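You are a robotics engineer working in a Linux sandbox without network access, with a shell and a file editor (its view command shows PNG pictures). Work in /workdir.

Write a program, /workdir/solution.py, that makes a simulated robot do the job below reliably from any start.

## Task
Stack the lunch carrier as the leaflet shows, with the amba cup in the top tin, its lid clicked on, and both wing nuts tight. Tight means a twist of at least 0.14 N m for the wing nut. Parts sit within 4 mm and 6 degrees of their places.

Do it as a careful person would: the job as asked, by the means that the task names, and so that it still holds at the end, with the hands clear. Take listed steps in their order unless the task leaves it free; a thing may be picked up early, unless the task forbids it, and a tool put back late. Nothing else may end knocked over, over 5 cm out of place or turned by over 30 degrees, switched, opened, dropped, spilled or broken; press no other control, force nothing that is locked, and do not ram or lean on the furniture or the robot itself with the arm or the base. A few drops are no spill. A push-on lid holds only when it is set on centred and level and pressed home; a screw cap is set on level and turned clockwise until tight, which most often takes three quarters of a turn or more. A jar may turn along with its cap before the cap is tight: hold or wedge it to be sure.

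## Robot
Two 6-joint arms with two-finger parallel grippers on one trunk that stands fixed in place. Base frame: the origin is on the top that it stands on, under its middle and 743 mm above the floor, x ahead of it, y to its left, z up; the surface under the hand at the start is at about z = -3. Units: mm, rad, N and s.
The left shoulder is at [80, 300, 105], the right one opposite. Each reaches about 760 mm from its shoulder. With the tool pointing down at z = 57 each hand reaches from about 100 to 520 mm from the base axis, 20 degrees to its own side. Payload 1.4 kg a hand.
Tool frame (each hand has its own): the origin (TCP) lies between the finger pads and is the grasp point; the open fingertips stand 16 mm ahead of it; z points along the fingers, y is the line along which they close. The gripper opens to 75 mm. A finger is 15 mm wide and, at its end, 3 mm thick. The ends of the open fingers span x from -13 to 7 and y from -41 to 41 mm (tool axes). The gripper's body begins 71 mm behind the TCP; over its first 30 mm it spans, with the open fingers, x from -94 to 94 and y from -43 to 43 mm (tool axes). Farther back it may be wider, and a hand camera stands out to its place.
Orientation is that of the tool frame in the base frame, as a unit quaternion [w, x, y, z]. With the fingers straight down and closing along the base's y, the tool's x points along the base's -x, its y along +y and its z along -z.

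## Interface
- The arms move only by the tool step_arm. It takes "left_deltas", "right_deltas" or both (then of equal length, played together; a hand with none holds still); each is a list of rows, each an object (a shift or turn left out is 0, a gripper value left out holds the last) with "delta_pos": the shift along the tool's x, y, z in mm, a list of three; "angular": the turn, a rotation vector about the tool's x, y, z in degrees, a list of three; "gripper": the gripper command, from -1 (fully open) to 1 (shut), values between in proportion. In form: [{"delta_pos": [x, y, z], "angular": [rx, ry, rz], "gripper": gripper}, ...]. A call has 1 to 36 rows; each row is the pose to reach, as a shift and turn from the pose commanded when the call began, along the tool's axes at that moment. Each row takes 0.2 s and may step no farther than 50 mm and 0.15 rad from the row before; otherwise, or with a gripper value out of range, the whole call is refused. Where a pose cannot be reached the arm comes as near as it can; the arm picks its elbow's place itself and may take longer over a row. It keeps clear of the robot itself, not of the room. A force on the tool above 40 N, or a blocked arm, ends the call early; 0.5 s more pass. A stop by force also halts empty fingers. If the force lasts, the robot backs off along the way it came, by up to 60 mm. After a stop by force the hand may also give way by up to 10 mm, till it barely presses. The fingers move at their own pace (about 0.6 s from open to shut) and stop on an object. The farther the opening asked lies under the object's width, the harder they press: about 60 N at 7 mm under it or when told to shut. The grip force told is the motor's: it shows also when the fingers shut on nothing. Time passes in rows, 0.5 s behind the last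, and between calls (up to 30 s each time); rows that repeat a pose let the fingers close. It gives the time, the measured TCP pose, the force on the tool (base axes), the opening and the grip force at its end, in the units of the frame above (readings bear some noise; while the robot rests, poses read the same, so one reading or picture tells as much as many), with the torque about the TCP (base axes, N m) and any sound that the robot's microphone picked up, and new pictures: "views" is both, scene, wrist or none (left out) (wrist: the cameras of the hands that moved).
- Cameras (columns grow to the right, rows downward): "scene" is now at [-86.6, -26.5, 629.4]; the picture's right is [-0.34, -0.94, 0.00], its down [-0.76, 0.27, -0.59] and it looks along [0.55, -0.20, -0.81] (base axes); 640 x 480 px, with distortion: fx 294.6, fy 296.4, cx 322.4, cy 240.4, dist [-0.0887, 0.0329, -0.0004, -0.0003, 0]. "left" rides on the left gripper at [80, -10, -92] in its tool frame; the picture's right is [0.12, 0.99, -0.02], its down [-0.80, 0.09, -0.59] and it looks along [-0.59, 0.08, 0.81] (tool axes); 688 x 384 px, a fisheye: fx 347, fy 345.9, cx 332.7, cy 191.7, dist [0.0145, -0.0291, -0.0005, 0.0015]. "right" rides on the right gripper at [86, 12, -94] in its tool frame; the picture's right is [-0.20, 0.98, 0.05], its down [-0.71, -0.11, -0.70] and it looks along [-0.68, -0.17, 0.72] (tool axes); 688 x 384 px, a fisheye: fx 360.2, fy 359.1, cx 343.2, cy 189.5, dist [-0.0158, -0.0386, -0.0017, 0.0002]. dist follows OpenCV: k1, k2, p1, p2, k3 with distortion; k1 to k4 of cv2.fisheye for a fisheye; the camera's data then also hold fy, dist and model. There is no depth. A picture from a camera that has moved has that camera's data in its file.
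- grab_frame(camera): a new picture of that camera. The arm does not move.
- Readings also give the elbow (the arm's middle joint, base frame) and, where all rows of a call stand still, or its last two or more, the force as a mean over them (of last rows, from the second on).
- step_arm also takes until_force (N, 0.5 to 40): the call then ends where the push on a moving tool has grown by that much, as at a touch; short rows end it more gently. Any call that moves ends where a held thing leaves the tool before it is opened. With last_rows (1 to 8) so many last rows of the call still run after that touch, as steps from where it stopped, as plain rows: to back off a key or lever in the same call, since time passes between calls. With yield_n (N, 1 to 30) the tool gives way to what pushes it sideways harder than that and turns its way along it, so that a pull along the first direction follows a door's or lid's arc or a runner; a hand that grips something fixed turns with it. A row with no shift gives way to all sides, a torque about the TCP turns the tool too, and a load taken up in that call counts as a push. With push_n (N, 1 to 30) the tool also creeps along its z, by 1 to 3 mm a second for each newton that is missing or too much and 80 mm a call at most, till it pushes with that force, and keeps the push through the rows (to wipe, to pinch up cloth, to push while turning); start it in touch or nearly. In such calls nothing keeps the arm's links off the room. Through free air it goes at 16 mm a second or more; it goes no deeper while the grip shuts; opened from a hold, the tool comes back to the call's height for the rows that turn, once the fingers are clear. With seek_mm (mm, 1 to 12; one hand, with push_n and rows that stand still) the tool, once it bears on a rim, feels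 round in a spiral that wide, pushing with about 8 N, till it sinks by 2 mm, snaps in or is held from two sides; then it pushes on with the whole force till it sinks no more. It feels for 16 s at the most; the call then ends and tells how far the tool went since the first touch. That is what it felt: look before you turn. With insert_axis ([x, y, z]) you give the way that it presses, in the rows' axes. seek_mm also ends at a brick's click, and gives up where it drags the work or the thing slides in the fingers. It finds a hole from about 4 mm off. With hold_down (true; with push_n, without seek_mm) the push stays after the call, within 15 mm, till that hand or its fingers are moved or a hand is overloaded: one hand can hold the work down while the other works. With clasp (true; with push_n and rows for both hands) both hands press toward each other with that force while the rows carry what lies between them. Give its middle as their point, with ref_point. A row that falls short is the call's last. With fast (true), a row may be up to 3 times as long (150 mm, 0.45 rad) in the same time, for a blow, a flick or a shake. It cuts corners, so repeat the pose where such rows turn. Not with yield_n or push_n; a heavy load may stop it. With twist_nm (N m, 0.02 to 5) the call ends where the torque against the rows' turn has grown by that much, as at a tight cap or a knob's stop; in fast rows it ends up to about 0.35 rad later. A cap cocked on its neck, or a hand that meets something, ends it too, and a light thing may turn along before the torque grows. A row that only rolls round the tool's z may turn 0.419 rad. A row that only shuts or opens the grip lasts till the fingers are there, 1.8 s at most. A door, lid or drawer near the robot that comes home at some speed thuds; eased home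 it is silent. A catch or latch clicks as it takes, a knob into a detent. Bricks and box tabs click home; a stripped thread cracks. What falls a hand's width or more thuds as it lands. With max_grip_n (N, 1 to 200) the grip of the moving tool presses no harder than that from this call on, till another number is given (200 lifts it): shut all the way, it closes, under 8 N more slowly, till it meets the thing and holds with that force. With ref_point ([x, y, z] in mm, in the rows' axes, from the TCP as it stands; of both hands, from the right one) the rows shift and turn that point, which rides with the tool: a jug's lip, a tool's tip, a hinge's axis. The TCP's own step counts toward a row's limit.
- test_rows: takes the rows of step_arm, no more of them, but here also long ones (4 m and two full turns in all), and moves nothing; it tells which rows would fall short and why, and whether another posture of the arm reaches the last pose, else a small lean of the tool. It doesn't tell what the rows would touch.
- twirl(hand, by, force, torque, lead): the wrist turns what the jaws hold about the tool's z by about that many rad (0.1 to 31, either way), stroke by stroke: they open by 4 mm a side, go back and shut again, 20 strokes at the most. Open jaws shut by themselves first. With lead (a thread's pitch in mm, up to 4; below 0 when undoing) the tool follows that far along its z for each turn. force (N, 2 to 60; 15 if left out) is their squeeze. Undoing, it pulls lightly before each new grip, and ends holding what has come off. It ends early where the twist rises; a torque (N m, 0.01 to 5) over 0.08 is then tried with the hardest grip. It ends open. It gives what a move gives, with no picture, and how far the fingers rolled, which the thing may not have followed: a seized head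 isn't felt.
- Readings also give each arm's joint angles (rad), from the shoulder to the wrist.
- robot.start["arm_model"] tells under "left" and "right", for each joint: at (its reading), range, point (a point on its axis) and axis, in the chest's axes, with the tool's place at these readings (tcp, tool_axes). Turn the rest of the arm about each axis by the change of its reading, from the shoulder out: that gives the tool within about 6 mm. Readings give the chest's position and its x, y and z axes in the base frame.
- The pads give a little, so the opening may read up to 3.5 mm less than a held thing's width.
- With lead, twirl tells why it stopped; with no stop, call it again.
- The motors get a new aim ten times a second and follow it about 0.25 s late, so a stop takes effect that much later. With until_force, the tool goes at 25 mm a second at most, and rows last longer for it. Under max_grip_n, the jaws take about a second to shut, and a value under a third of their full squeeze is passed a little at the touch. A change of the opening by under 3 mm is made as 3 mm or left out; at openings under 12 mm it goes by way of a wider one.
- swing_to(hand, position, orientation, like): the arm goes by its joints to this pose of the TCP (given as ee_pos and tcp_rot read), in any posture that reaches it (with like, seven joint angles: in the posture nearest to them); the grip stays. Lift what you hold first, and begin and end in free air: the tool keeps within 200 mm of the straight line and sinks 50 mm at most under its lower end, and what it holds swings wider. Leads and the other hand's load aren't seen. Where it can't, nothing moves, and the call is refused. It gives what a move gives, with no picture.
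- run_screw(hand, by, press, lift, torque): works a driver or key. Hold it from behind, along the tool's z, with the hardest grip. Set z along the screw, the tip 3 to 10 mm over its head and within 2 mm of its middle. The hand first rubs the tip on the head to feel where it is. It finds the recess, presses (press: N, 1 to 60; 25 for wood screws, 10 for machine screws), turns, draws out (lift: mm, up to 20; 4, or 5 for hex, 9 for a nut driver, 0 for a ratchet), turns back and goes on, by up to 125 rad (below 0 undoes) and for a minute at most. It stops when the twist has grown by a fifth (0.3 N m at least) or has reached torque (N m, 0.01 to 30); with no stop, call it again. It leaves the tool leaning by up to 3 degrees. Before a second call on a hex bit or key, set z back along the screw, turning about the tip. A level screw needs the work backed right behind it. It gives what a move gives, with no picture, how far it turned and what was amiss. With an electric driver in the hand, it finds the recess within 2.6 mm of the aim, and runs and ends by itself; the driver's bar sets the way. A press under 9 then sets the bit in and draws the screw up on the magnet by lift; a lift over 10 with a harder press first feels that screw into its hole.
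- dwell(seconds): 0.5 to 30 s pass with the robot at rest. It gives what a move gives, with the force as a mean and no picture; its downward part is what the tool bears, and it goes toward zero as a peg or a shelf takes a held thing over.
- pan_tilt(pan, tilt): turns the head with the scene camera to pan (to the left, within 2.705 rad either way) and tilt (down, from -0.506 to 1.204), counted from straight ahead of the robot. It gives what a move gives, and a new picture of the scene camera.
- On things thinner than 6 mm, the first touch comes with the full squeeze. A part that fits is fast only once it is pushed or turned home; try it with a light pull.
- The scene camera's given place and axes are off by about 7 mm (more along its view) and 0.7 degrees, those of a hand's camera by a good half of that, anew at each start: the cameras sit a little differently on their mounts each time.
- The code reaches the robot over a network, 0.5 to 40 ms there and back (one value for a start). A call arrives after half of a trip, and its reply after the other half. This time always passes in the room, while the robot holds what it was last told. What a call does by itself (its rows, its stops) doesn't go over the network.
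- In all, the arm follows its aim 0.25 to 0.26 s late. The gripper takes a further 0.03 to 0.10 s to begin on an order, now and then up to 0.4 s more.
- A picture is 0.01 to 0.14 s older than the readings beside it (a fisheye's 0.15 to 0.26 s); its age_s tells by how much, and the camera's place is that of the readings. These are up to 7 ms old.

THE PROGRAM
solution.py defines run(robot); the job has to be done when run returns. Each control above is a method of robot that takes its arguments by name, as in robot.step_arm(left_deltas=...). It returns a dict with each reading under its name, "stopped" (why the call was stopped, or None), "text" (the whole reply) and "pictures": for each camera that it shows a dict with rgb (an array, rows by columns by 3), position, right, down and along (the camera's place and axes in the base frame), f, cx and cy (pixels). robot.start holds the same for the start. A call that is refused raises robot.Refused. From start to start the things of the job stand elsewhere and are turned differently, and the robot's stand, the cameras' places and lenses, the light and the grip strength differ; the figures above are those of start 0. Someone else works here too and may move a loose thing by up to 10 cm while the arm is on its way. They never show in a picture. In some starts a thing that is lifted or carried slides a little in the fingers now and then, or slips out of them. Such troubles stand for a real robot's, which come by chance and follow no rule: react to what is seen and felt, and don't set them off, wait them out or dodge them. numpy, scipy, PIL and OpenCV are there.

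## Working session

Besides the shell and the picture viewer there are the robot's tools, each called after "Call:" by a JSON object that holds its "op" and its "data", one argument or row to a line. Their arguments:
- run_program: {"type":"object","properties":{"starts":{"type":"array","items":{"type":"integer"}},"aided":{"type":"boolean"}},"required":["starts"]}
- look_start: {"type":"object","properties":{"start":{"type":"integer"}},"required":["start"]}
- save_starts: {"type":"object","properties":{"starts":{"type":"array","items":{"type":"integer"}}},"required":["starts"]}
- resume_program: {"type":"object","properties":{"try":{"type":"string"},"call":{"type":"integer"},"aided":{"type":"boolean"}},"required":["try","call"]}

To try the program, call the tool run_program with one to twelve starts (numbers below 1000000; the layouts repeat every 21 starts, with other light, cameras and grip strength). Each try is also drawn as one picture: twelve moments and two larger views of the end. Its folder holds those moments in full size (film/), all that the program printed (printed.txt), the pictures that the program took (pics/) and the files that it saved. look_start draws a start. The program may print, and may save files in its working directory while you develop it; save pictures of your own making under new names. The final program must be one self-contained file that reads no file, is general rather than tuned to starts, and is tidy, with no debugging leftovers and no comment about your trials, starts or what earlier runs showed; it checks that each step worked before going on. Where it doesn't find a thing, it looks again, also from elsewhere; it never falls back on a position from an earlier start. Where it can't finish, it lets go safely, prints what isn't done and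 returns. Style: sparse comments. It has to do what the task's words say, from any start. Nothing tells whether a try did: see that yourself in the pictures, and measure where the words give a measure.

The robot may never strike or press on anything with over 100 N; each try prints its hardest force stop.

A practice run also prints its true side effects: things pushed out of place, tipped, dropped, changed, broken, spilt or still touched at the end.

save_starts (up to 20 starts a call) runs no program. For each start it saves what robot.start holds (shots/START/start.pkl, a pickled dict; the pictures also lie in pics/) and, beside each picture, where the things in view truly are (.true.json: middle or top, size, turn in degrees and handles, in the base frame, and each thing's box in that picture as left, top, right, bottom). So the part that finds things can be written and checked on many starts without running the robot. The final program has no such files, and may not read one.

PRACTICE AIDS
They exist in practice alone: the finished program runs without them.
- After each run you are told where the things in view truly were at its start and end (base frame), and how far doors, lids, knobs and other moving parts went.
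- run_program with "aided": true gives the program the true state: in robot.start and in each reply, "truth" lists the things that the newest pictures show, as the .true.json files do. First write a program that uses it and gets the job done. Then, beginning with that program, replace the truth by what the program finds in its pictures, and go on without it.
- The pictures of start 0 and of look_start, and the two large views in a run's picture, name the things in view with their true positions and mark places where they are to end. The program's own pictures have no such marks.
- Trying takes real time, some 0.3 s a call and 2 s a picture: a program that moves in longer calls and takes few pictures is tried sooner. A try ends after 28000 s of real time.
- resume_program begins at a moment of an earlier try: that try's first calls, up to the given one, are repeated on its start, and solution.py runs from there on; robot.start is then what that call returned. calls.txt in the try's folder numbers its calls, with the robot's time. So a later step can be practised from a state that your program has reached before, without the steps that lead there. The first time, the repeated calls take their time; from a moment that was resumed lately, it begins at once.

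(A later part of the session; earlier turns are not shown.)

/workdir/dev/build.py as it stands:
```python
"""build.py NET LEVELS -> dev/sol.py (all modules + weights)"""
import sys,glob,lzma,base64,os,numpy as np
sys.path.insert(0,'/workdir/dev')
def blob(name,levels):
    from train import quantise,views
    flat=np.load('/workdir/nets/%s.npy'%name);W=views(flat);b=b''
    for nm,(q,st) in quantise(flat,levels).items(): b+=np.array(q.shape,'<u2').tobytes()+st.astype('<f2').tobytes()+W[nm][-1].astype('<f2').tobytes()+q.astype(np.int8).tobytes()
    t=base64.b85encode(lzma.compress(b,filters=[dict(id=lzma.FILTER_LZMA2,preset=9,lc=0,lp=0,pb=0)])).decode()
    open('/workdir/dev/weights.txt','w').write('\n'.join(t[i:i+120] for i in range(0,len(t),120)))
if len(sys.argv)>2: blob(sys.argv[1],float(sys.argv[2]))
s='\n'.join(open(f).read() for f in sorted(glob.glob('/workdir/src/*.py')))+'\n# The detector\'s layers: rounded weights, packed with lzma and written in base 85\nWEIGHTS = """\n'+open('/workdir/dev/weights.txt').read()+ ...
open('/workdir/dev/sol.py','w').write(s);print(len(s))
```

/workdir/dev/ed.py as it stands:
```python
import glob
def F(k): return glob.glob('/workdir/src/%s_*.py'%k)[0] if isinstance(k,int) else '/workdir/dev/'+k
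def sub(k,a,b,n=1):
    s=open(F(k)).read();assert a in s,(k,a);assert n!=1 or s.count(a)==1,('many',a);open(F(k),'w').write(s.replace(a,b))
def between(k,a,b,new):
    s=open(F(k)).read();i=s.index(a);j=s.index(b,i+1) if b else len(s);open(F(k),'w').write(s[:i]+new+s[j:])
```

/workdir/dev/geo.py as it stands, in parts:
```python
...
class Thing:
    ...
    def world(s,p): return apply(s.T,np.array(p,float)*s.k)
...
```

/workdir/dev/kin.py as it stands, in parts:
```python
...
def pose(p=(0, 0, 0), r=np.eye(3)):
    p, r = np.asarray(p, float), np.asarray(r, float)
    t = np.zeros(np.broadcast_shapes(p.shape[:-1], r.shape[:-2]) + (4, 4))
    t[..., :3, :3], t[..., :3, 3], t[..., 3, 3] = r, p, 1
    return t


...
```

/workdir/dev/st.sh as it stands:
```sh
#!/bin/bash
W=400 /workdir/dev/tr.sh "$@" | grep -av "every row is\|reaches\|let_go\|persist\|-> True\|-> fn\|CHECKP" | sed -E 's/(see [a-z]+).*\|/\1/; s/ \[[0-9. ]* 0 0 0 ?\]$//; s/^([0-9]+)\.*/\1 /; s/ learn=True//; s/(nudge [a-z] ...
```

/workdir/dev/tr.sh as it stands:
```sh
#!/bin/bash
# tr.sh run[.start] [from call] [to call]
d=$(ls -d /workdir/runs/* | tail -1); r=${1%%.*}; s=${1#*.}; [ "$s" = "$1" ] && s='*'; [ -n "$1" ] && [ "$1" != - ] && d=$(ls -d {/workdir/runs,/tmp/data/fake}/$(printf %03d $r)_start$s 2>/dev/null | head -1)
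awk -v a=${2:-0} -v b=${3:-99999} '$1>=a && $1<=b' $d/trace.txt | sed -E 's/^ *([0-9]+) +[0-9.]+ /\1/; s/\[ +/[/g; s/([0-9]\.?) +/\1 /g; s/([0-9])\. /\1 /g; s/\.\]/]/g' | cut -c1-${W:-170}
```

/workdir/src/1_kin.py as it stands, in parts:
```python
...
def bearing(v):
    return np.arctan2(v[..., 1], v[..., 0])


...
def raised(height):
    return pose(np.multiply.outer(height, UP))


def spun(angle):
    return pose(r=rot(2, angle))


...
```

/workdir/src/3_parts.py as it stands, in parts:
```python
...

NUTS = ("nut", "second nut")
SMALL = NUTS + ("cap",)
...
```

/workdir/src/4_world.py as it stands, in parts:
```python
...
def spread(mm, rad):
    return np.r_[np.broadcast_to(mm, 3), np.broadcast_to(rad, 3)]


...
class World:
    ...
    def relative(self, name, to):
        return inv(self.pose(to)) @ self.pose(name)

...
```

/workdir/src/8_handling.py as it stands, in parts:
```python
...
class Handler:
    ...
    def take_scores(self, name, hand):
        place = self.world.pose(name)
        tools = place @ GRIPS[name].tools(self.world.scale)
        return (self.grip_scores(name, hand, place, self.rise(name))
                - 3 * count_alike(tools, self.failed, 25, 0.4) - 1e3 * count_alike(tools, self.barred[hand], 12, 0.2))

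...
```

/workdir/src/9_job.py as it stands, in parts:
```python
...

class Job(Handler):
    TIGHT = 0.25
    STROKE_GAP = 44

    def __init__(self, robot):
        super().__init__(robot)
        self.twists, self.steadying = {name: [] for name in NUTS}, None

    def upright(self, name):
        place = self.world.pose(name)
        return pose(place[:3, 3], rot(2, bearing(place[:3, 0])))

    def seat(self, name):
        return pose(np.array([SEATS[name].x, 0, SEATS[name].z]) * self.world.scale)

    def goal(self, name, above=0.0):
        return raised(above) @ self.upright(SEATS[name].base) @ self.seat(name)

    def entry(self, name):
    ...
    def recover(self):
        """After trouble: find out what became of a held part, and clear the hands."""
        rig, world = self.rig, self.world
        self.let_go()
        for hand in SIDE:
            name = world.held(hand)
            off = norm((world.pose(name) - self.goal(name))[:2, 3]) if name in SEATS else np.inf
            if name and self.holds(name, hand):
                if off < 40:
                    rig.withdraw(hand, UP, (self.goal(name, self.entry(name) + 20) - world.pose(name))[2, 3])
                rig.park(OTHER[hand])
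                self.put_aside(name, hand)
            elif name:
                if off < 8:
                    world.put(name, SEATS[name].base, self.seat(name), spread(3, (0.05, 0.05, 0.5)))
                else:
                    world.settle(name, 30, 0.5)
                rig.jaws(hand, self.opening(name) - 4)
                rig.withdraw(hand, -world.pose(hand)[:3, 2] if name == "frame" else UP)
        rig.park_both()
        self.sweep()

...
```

```bash
cd /workdir/dev; python3 - <<'EOF'
from ed import *
sub(9,'''        place = self.world.pose(name)
        return pose(place[:3, 3], rot(2, bearing(place[:3, 0])))
''','''        return levelled(self.world.pose(name))
''')
sub(9,'''        return raised(above) @ self.upright(SEATS[name].base) @ self.seat(name)
''','''        return levelled(self.world.pose(SEATS[name].base) @ raised(above) @ self.seat(name))
''')
sub(9,'''class Job(Handler):''','''def levelled(place):
    return pose(place[:3, 3], rot(2, bearing(place[:3, 0])))


class Job(Handler):''')
EOF
grep -n "upright" ../src/*.py; python3 build.py; ./st.sh 39.241 1364 1700 | sed 's/frame\[[^]]*\]//g; s/second nut/SN/g' | tr ';' '\n' | grep -v 'gaze\|travel\|go_and\|slide\|nudge\|see scene\|watch' | tr '\n' ';' | cut -c1-6000
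```

```text
../src/3_parts.py:22:    """An upright prism over a rectangle with rounded corners, or only its wall."""
../src/9_job.py:21:    def upright(self, name):
../src/9_job.py:70:            here, best = self.upright("frame"), costs.argmin()
../src/9_job.py:292:        tools = self.upright(name) @ grips
../src/9_job.py:304:        clear = np.min([self.space.fits(hand, self.upright("frame") @ grips @ raised(-back), gap=gap) for back in (0, 45)], 0)
../src/9_job.py:308:            return self.upright("frame") @ grip @ raised(-back)
../src/9_job.py:356:        start = raised(16) @ self.upright(name) @ grips[best]
../src/9_job.py:359:        self.close_in(hand, lambda: self.upright(name) @ grips[best], (hand,))
../src/9_job.py:360:        axis = self.upright(name)
415289
1364 locate SN stopped in row 26 (left hand): the held ;1364 face [286.6 -4.4 4.5];1365 confirm SN;1365 lies_there SN;1365 inspect [286.6 -4.4 4.5] 200 sights=();1367 see R  SN[14.4 -12.5 -207.5 -20.1];1367 inspect [286.6 -4.4 4.5] 170 sights=([-38.6 27.1 -183.2]);1369 see R  SN[14.4 -12.5 -207.5 -20.1];1369  -> False;1369 search SN;1370 sweep [-1.3 -0.7 -0 0.6 1.3] 1.02;1372 JUMP SN [471.2 33.2];1373 JUMP SN [463.4 11.1];1374 JUMP SN [475.4 -15.9];1375 lies_there SN;1375 inspect [466.8 -17.7 4.6] 200 sights=();1377 see R  SN[194.5 -24.9 -207.3 -15.1];1377 inspect [466.8 -17.7 4.6] 170 sights=([121.4 66.5 -132.1]);1379 see R  SN[194.7 -24.9 -207.3 -15.1];1379  -> False;1379 inspect [286.6 -4.4 -2 ] 280;1381 see R ;1381 inspect [320 -100 -2] 280;1383 see R ;1383 inspect [320 100 -2] 280;1386 see L ;1386 inspect [130 -100 -2] 280;1389 see R ;1389 inspect [130 100 -2.1] 280;1392 see L ;1392 inspect [510 -100 -2] 280;1395 see R ;1395 inspect [510 100 -2] 280;1398 see L ;1398 inspect [320 -300 -2] 280;1401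 see R ;1401 inspect [320 300 -2] 280;1404 see L ;1404 inspect [130 -300 -2] 280;1405 TROUBLE no place to look from;1405 inspect [130 300 -2] 280;1405 TROUBLE no place to look from;1405 inspect [510 -300 -2] 280;1407 see R ;1407 inspect [510 300 -2] 280;1410 see L ;1410 inspect [320 -500 -2] 280;1413 see R ;1413 inspect [320 500 -2] 280;1416 see L ;1416 inspect [130 -500 -2] 280;1419 see R ;1419 inspect [130 500 -2] 280;1422 see L ;1422 inspect [510 -500 -2] 280;1425 see R ;1425 inspect [510 500 -2] 280;1428 see L ;1428 inspect [320 -700 -2] 280;1431 see R ;1431 inspect [320 700 -2] 280;1434 see L ;1434 inspect [130 -700 -2] 280;1437 see R ;1437 inspect [130 700 -2] 280;1440 see L ;1440 inspect [510 -700 -2] 280;1443 see R ;1443 inspect [510 700 -2] 280;1446 see L ;1446 TROUBLE the SN is nowhere to be seen;1446 recover;1447 sweep;1449 JUMP SN [461.7 25.1];1450 JUMP SN [463.1 -6.7];1451 locate SN the SN is nowhere to be seen;1451 face [455 -9.5 4.6];1452 JUMP SN [450.7 14.7];1452 confirm SN;1452 lies_there SN;1452 inspect [442 11.9 4.6] 200 sights=();1454 see L  SN[169.7 5 -207.1 -13.2];1454 inspect [442 12 4.7] 170 sights=([83.5 14.3 -182.6]);1457 see L  SN[169.6 5 -207.1 -13.2];1457  -> False;1457 search SN;1458 sweep [-1.5 -0.8 -0.2 0.5 1.1] 0.879;1460 JUMP SN [468.9 38.1];1461 JUMP SN [453.4 18.6];1462 JUMP SN [460.9 -11.8];1463 lies_there SN;1463 inspect [452.4 -14.3 4.6] 200 sights=();1465 see R  SN[180 -20.6 -207.3 -8.8];1465 inspect [452.4 -14.3 4.6] 170 sights=([126.7 52.9 -141.5]);1467 see R  SN[180.1 -20.6 -207.3 -8.8];1467  -> False;1467 inspect [441.9 12 -2 ] 280;1470 see L ;1470 inspect [510 100 -2] 280;1472 see L ;1472 inspect [510 -100 -2] 280;1475 see R ;1475 inspect [320 100 -2] 280;1478 see L ;1478 inspect [320 -100 -2] 280;1481 see R ;1481 inspect [510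 300 -2] 280;1484 see L ;1484 inspect [320 300 -2] 280;1486 see L ;1486 inspect [510 -300 -2] 280;1489 see R ;1489 inspect [130 100 -2] 280;1492 see L ;1492 inspect [130 -100 -2] 280;1495 see R ;1495 inspect [320 -300 -2] 280;1497 see R ;1497 inspect [130 300 -2] 280;1498 TROUBLE no place to look from;1498 inspect [130 -300 -2] 280;1498 TROUBLE no place to look from;1498 inspect [510 500 -2] 280;1500 see L ;1500 inspect [320 500 -2] 280;1502 see L ;1502 inspect [510 -500 -2] 280;1505 see R ;1505 inspect [320 -500 -2] 280;1507 see R ;1507 inspect [130 500 -2] 280;1510 see L ;1510 inspect [130 -500 -2] 280;1513 see R ;1513 inspect [510 700 -2] 280;1516 see L ;1516 inspect [320 700 -2] 280;1518 see L ;1518 inspect [510 -700 -2] 280;1521 see R ;1521 inspect [320 -700 -2] 280;1523 see R ;1523 inspect [130 700 -2] 280;1526 see L ;1526 inspect [130 -700 -2] 280;1529 see R ;1529 TROUBLE the SN is nowhere to be seen;1529 recover;1530 sweep;1532 JUMP SN [460.4 26.1];1533 JUMP SN [463.2 -7.2];1534 locate SN the SN is nowhere to be seen;1534 face [454.9 -10.1 4.6];1535 JUMP SN [449.4 16.7];1535 confirm SN;1535 lies_there SN;1535 inspect [440.6 13.9 4.6] 200 sights=();1537 see L  SN[168.4 6.6 -207.1 -15.3];1537 inspect [440.6 13.9 4.6] 170 sights=([87.8 -114.2 -142.1]);1539 see L  SN[168.4 6.6 -207.1 -15.3];1539  -> False;1539 search SN;1540 sweep [-1 -0.4 0.3 0.9 1.6] 1.06;1541 JUMP SN [486 42];1542 JUMP SN [469.2 23.9];1543 JUMP SN [468.9 -1.7];1545 lies_there SN;1545 inspect [462.5 -5.5 5.1] 200 sights=();1547 see R ;1547 inspect [462.5 -5.5 5.1] 170 sights=([117 78.8 -132.5]);1549 see R ;1549  -> False;1549 inspect [440.7 13.9 -1.9] 280;1552 see L ;1552 inspect [510 100 -1.9] 280;1554 see L ;1554 inspect [510 -100 -1.9] 280;1557 see R ;1557 inspect [320 100 -1.9] 280;1560 see L ;1560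 inspect [320 -100 -1.9] 280;1563 see R ;1563 inspect [510 300 -1.9] 280;1566 see L ;1566 inspect [320 300 -1.9] 280;1568 see L ;1568 inspect [510 -300 -1.9] 280;1571 see R ;1571 inspect [130 100 -1.9] 280;1574 see L ;1574 inspect [130 -100 -1.9] 280;1577 see R ;1577 inspect [320 -300 -1.9] 280;1579 see R ;1579 inspect [130 300 -1.9] 280;1580 TROUBLE no place to look from;1580 inspect [130 -300 -1.9] 280;1580 TROUBLE no place to look from;1580 inspect [510 500 -1.9] 280;1582 see L ;1582 inspect [320 500 -1.9] 280;1584 see L ;1584 inspect [510 -500 -1.9] 280;1587 see R ;1587 inspect [320 -500 -1.9] 280;1589 see R ;1589 inspect [130 500 -1.9] 280;1592 see L ;1592 inspect [130 -500 -1.9] 280;1595 see R ;1595 inspect [510 700 -1.9] 280;1598 see L ;1598 inspect [320 700 -1.9] 280;1600 see L ;1600 inspect [510 -700 -1.9] 280;1603 see R ;1603 inspect [320 -700 -1.9] 280;1605 see R ;1605 inspect [130 700 -1.9] 280;1608 see L ;1608 inspect [130 -700 -1.9] 280;1611 see R ;1611 TROUBLE the SN is nowhere to be seen;1611 recover;1612 sweep;1614 JUMP SN [460.6 26.2];1615 JUMP SN [463.7 -8.6];1616 locate SN the SN is nowhere to be seen;1616 face [454.4 -10.5 4.7];1617 JUMP SN [451 20.8];1617 confirm SN;1617 lies_there SN;1617 inspect [442 16.8 4.7] 200 sights=();1619 see L  SN[169.7 10.1 -207.2 -11.8];1619 inspect [442 16.8 4.7] 170 sights=([80.6 30.8 -178.7]);1621 see L
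```

```bash
cd /workdir/dev; python3 - <<'EOF'
from ed import *
sub(9,'''                if off < 8:
                    world.put(name, SEATS[name].base, self.seat(name), spread(3, (0.05, 0.05, 0.5)))
''','''                if off < 40:
                    yaw = bearing(world.relative(name, SEATS[name].base)[:3, 0])
                    world.put(name, SEATS[name].base, self.seat(name) @ spun(yaw), spread(3, (0.05, 0.05, 0.5)))
''')
EOF
python3 build.py; sort -k2 -n /tmp/data/mem.log | head -3; tail -2 /tmp/data/mem.log; cat go_train.sh; sed -n 1,200p train.py | cut -c1-220; cat /tmp/data/label39.log
```

```text
415383
21:34 1169
21:35 1196
21:23 1216
04:41 3311
04:42 3328
#!/bin/bash
cd /workdir/dev; WD=${WD:-.3} OW=${OW:-2} EVERY=${EVERY:-600} nohup nice -n 10 python3 train.py "$@" > /workdir/train_$1.log 2>&1 &
import os;os.environ['OPENBLAS_NUM_THREADS']='1'
import sys,glob,pickle,time,cv2,multiprocessing as mp
from net import *
from scipy.spatial import cKDTree
cv2.setNumThreads(1)
WD=float(os.environ.get("WD",.2));EVERY=float(os.environ.get("EVERY",240))
MH=int(os.environ.get('MH',1));OW=float(os.environ.get('OW',1))
BN=int(os.environ.get('BN',0));HL=float(os.environ.get('HL',1));MB=8 if BN else 4
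N=192;n=N//4;CELL=np.stack(np.meshgrid(np.arange(n),np.arange(n)),-1).reshape(-1,2)*4+1.5
PW=np.array([1.5,1.5,1.5,1.5,1.5,2,1,1.5,2,2,1,1,2,2,2,2.5,1.5,2.5,.25,.5,.3])
PHASE=dict(insert=2,nutinsert=4,nutpick=3,pick=1.5,scene=1.5,tighten=.7,other=1.3)
FOCUS=dict(insert=[4,5,9],nutinsert=[5,15,16,17],nutpick=[13,15,16,17],scene=[13,15])
def targets(K,C):
    t=np.zeros((n*n,NO),F4);w=np.ones((n*n,NO),F4);w[:,NP:]=.3;O=[np.zeros((0,5))]
    K=K[(K[:,3]>.1)&(K[:,1:3]>-25).all(1)&(K[:,1:3]<N+25).all(1)]
    for c in np.unique(K[:,0]).astype(int):
        k=K[K[:,0]==c];sg=np.clip(.12*k[:,4],2.2,7);v=k[:,None,1:3]-CELL;d=np.sqrt((v*v).sum(-1));pos=(k[:,3]>.35)&(k[:,1:3]>-1).all(1)&(k[:,1:3]<N).all(1)
        if (~pos).any(): w[(d[~pos]<np.where(k[:,3]==.25,np.maximum(k[:,4],8),2.6*sg)[~pos,None]).any(0),c]=0
        if pos.any():
            v,d,sg=v[pos],d[pos],sg[pos];i=d.argmin(0);a=np.arange(n*n);dd=d[i,a];s=sg[i];t[:,c]=np.exp(-np.maximum(dd-1.2,0)**2/2/s**2);m=dd<2.5*s;w[m,c]=(2.2/s[m])**1.3
            j=np.nonzero(dd<np.maximum(4.2,1.2*s))[0];O.append(np.c_[j,np.full(len(j),c),v[i[j],j],1.6/np.maximum(np.bincount(i[j])[i[j]],3)])
    if len(C)>1:
        ins=((C[:,1:3]>-40)&(C[:,1:3]<N+40)).all(1);j=np.nonzero((C[:-1,4]>0)&(C[:-1,0]==C[1:,0])&(ins[:-1]|ins[1:])&(C[:-1,3]+C[1:,3]>0))[0]
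        for c in np.unique(C[j,0]).astype(int):
            i=j[C[j,0]==c];a=C[i,1:3];e=C[i+1,1:3]-a;L=np.linalg.norm(e,axis=1)+1e-6;m=np.minimum(L//2+1,40).astype(int);r=np.repeat(np.arange(len(i)),m)
            P=a[r]+e[r]*((np.arange(len(r))-np.repeat(np.cumsum(m)-m,m)+.5)/m[r])[:,None];d,q=cKDTree(P).query(CELL,distance_upper_bound=7);x=np.nonzero(d<7)[0];q=q[x];u=(e/L[:,None])[r[q]]
            v=P[q]-CELL[x];al=(v*u).sum(1);v-=u*np.clip(al,-1.2,1.2)[:,None];d=np.linalg.norm(v,axis=1);good=(C[i,3]+C[i+1,3]==2)[r[q]]
            t[x,NP+c]=np.exp(-np.maximum(d-1,0)**2/2/1.9**2);w[x[~good],NP+c]=0;g=good&(d<3.3);O.append(np.c_[x[g],np.full(g.sum(),NP+c),v[g],np.full(g.sum(),.05)])
    return t,w,np.concatenate(O)
class Feed:
    def __init__(s,seed,real):
        s.rng=np.random.default_rng(seed);s.real=real;s.buf=[];s.t=0;z=s.rng.normal(size=(600,600,3)).astype(F4);s.noise=[]
        for b in(.01,.5,.8,1.2):
            for mono in(0,.6,1.5):
                x=cv2.GaussianBlur(z+mono*z[::-1,::-1,:1],(0,0),b);s.noise.append(x/x.std())
    def fill(s):
        rng=s.rng;U=rng.uniform
        if time.time()>s.t: s.files=[glob.glob('/tmp/data/%s/*.lab'%d) for d in('syn','real')];s.t=time.time()+240;P=pickle.load(open('/tmp/data/phases.pkl','rb'));s.ph=[P.get(f[15:-4],'other') for f in s.files[1]];s.cum
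        real=rng.random()<s.real;i=np.searchsorted(s.cum,U(0,s.cum[-1])) if real else rng.integers(len(s.files[0]));f=s.files[int(real)][i];pw=PW.copy()
        if real: pw[FOCUS.get(s.ph[i],[])]*=2.5
        try: K,C=pickle.load(open(f,'rb'));im=np.load(f[:-3]+'npy')
        except Exception: return
        H,W=im.shape[:2];mean=im[::4,::4].mean();vis=K[(K[:,3]>.35)&(K[:,1:3]>0).all(1)&(K[:,1:3]<[W,H]).all(1)]
        for _ in range(3):
            if len(vis) and rng.random()<.85: p=pw[vis[:,0].astype(int)]*np.clip(vis[:,4]/8,.6,2);c=vis[rng.choice(len(vis),p=p/p.sum()),1:3]+U(-75,75,2)
            else: c=U(0,1,2)*[W,H]
            c=np.clip(c,70,[W-70,H-70]);z=np.exp(U(-.25,.25));a=(np.pi if W==688 else 0)+(rng.normal()*.2 if rng.random()<.75 or W==640 else U(0,6.3))
            A=z*np.array([[np.cos(a),-np.sin(a)],[np.sin(a),np.cos(a)]])*[rng.choice([-1,1]),1]
            if rng.random()<.3: A=np.diag([rng.choice([-1.,1]),-1 if W==688 else 1]);z=1
            b=(N-1)/2-A@c
            if z==1: b=b.round()
            x=cv2.warpAffine(im,np.c_[A,b],(N,N),flags=cv2.INTER_CUBIC).astype(F4);q=.5 if real else 1
            sat=U(1-.4*q,1.2);x=cv2.transform(x/F4(mean),((sat*np.eye(3)+(1-sat)/3+rng.normal(size=(3,3))*.015)*np.exp(rng.normal(size=(3,1))*.045)).astype(F4))
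            x=cv2.pow(np.maximum(x,0),float(np.exp(rng.normal()*.16*q)));x*=cv2.resize(np.exp(rng.normal(size=(5,5))*U(0,.14*q)).astype(F4),(N,N),interpolation=cv2.INTER_CUBIC)[...,None]
            m=mean*np.exp(rng.normal()*.2*q);hz=U(0,.12*q);x=(x*F4(1-hz)+F4(hz))*F4(m)
            if not real or rng.random()<.4: x=cv2.GaussianBlur(x,(0,0),U(.25,1.2*q+.1))
            if not real or rng.random()<.5: i,j=rng.integers(400,size=2);x+=s.noise[rng.integers(12)][i:i+N,j:j+N]*F4(U(.6,2.3)**2*q)
            if rng.random()<.5*q: x+=(x-cv2.GaussianBlur(x,(0,0),U(.8,1.8)))*F4(U(0,1))
            x=np.clip(x,0,255).astype(np.uint8);k=K.copy();k[:,1:3]=K[:,1:3]@A.T+b;k[:,4]*=z;cc=C.copy();cc[:,1:3]=C[:,1:3]@A.T+b
            s.buf.append((x,m*np.exp(rng.normal()*.08),k,cc))
    def get(s):
        while len(s.buf)<200: s.fill()
        x,m,k,c=s.buf.pop(s.rng.integers(len(s.buf)));return (2*np.sqrt(x.astype(F4)/F4(m+5))-2,*targets(k,c))
def ns(g):
    x=g/(np.linalg.norm(g)+1e-9);tr=x.shape[0]>x.shape[1]
    if tr: x=x.T
    for _ in range(5): a=x@x.T;x=3.4445*x+(-4.775*a+2.0315*a@a)@x
    return x.T if tr else x
def quantise(flat,levels):
    """-> integer codes and one step per column"""
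    out={}
    for nm,w in views(flat).items():
        st=(np.sqrt((w[:-1]**2).mean(0))/(levels*(1 if w.size>9000 else 4))+1e-5).astype(np.float16);out[nm]=(np.clip(np.round(w[:-1]/st),-127,127),st)
    return out
def work(i,arrs,name,secs,lr0,real,t0,levels):
    flat,mom,var=[np.frombuffer(a,F4) for a in arrs];loc=flat.copy();net=Net(loc,BN);feed=Feed([i,int(t0)],real);g=np.zeros(SIZE,F4);D=views(g);W=views(flat);M=views(mom);V=views(var);acc=np.zeros(8);step=0;last=time.tim
    while (x:=(time.time()-t0)/secs)<1:
        loc[:]=flat;g[:]=0;B=4 if x<.6 else 7
        if levels:
            for nm,(q,st) in quantise(loc,levels).items(): net.W[nm][:-1]=q*st
        for _ in range(B*4//MB):
            im,t,w,O=zip(*[feed.get() for _ in range(MB)]);o=net.forward(np.stack(im));t=np.concatenate(t);w=np.concatenate(w);O=np.concatenate([a+[k*n*n,0,0,0,0] for k,a in enumerate(O)])
            p=1/(1+np.exp(-np.clip(o,-20,20)));e=p-t;dh=w*e*(np.abs(e)+.08)*F4(2.5);cell,cls=O[:,0].astype(int),O[:,1].astype(int);y=net.offsets(cell,cls)
            er=y[:,:2]*3-O[:,2:4];r=np.sqrt((er*er).sum(1)+.02);b=np.exp(np.clip(y[:,2],-3,3));ww=O[:,4]/np.clip(b,.35,3)**.5
            do=np.c_[ww[:,None]*er/r[:,None]*1.5,O[:,4]*np.clip(1-r/b,-4,1)*.4];net.backward(dh,cell,cls,(OW*do).astype(F4),D);pt=cls<NP;l=w*e*e
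            acc+=[l[:,:NP].sum(),(w*t*t)[:,:NP].sum(),l[:,NP:].sum(),(w*t*t)[:,NP:].sum(),(r*O[:,4])[pt].sum(),O[pt,4].sum(),r[~pt].sum(),(~pt).sum()]
        step+=1;g/=B;nr=np.linalg.norm(g);gn=nr if gn is None else .97*gn+.03*min(nr,3*gn);g*=min(1,1.5*gn/nr)/gn;lr=lr0*min(1,step/100,(1-x)/.7+.01);mom*=.93;mom+=.07*g;var*=.99;var+=.01*g*g
        for nm,w in W.items():
            ad=M[nm]/(np.sqrt(V[nm]/(1-.99**(2*step)))+1e-8)
            if MH or nm not in('heat','off'): ad[:-1]=ns(.93*M[nm][:-1]+.07*D[nm][:-1])*(.2*max(w.shape)**.5)
            w[:-1]*=1-lr*(WD if nm not in("heat","off","h") else WD/5);ad[-1]*=2 if BN else .5;ad*=HL if nm in('heat','off','h') else 1;w-=F4(lr)*ad
        if i==0: ema+=(flat-ema)/min(step,700)
        if i==0 and time.time()>last+EVERY: last=time.time();np.save('/workdir/nets/'+name+'_ema',ema);print('%.2f step %d heat %.3f curve %.3f pt %.2f cv %.2f'%(x,step,*(acc[::2]/acc[1::2])),flush=True);acc[:]=0;np.save
    if i==0: np.save('/workdir/nets/'+name+'_raw',flat);np.save('/workdir/nets/'+name,net.folded() if BN else flat)
if __name__=='__main__':
    name,start,secs,lr,real,procs=sys.argv[1:7];levels=float(sys.argv[7]) if len(sys.argv)>7 else 0
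    arrs=[mp.RawArray('f',SIZE) for _ in range(3)];flat=np.frombuffer(arrs[0],F4)
    if start=='-': init(flat)
    else: flat[:]=np.load('/workdir/nets/%s.npy'%start)
    P=[mp.Process(target=work,args=(i,arrs,name,float(secs),float(lr),float(real),time.time(),levels)) for i in range(int(procs))]
    [p.start() for p in P];[p.join() for p in P]
039.232 525 kept 331 bad 5
```

```bash
cd /workdir/dev; ls /tmp/data/held | head -2; ls /tmp/data/held | cut -d_ -f1 | sort | uniq -c | head; tail -12 label.py | cut -c1-200; rm -f /tmp/data/QUICK /tmp/data/COLLECT; echo 2600 > /tmp/data/LIMIT
cat > chain.sh <<'EOF'
#!/bin/bash
while pgrep -f '[l]abel.py' >/dev/null; do sleep 20; done
mv /tmp/data/real/039*247_* /tmp/data/held/
cd /workdir/dev; ./go_train.sh f e_q 16000 4e-4 0.8 2
EOF
chmod +x chain.sh; nohup ./chain.sh >/dev/null 2>&1 &
```

```text
038.215_1.lab
038.215_1.npy
    588 038.215
  for run in sys.argv[1:]:
    Z,D=prepare(run);last={};n=bad=0;tag=os.path.basename(path(run))[:-4].replace('_start','.')
    for f in glob.glob('/tmp/data/%s/%s_*'%(DIR,tag)): os.remove(f)
    for sh in Z:
        cam=sh['cam'];V=inv(sh['camera']);key=np.concatenate([apply(V@sh['poses'].get(k,np.eye(4)),np.eye(3)*(12 if k in NUTS else 40)).ravel() for k in PARTS])
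        old=last.setdefault(cam,[])
        if old and np.abs(np.array(old)-key).max(1).min()<(60 if cam=='scene' else 9): continue
        try: K,Cv,s=make(sh,D.get(sh['n'],cam,sh['pic']))
        except Exception as e: bad+=1;continue
        if not s.good: bad+=1;continue
        old.append(key);f='/tmp/data/%s/%s_%d'%(DIR,tag,sh['n']);np.save(f+'.npy',dec(sh['pic'])['rgb']);pickle.dump((K,Cv),open(f+'.lab','wb'));n+=1
    D.save();phases.update(tag,Z);print(run,len(Z),'kept',n,'bad',bad,flush=True)
```

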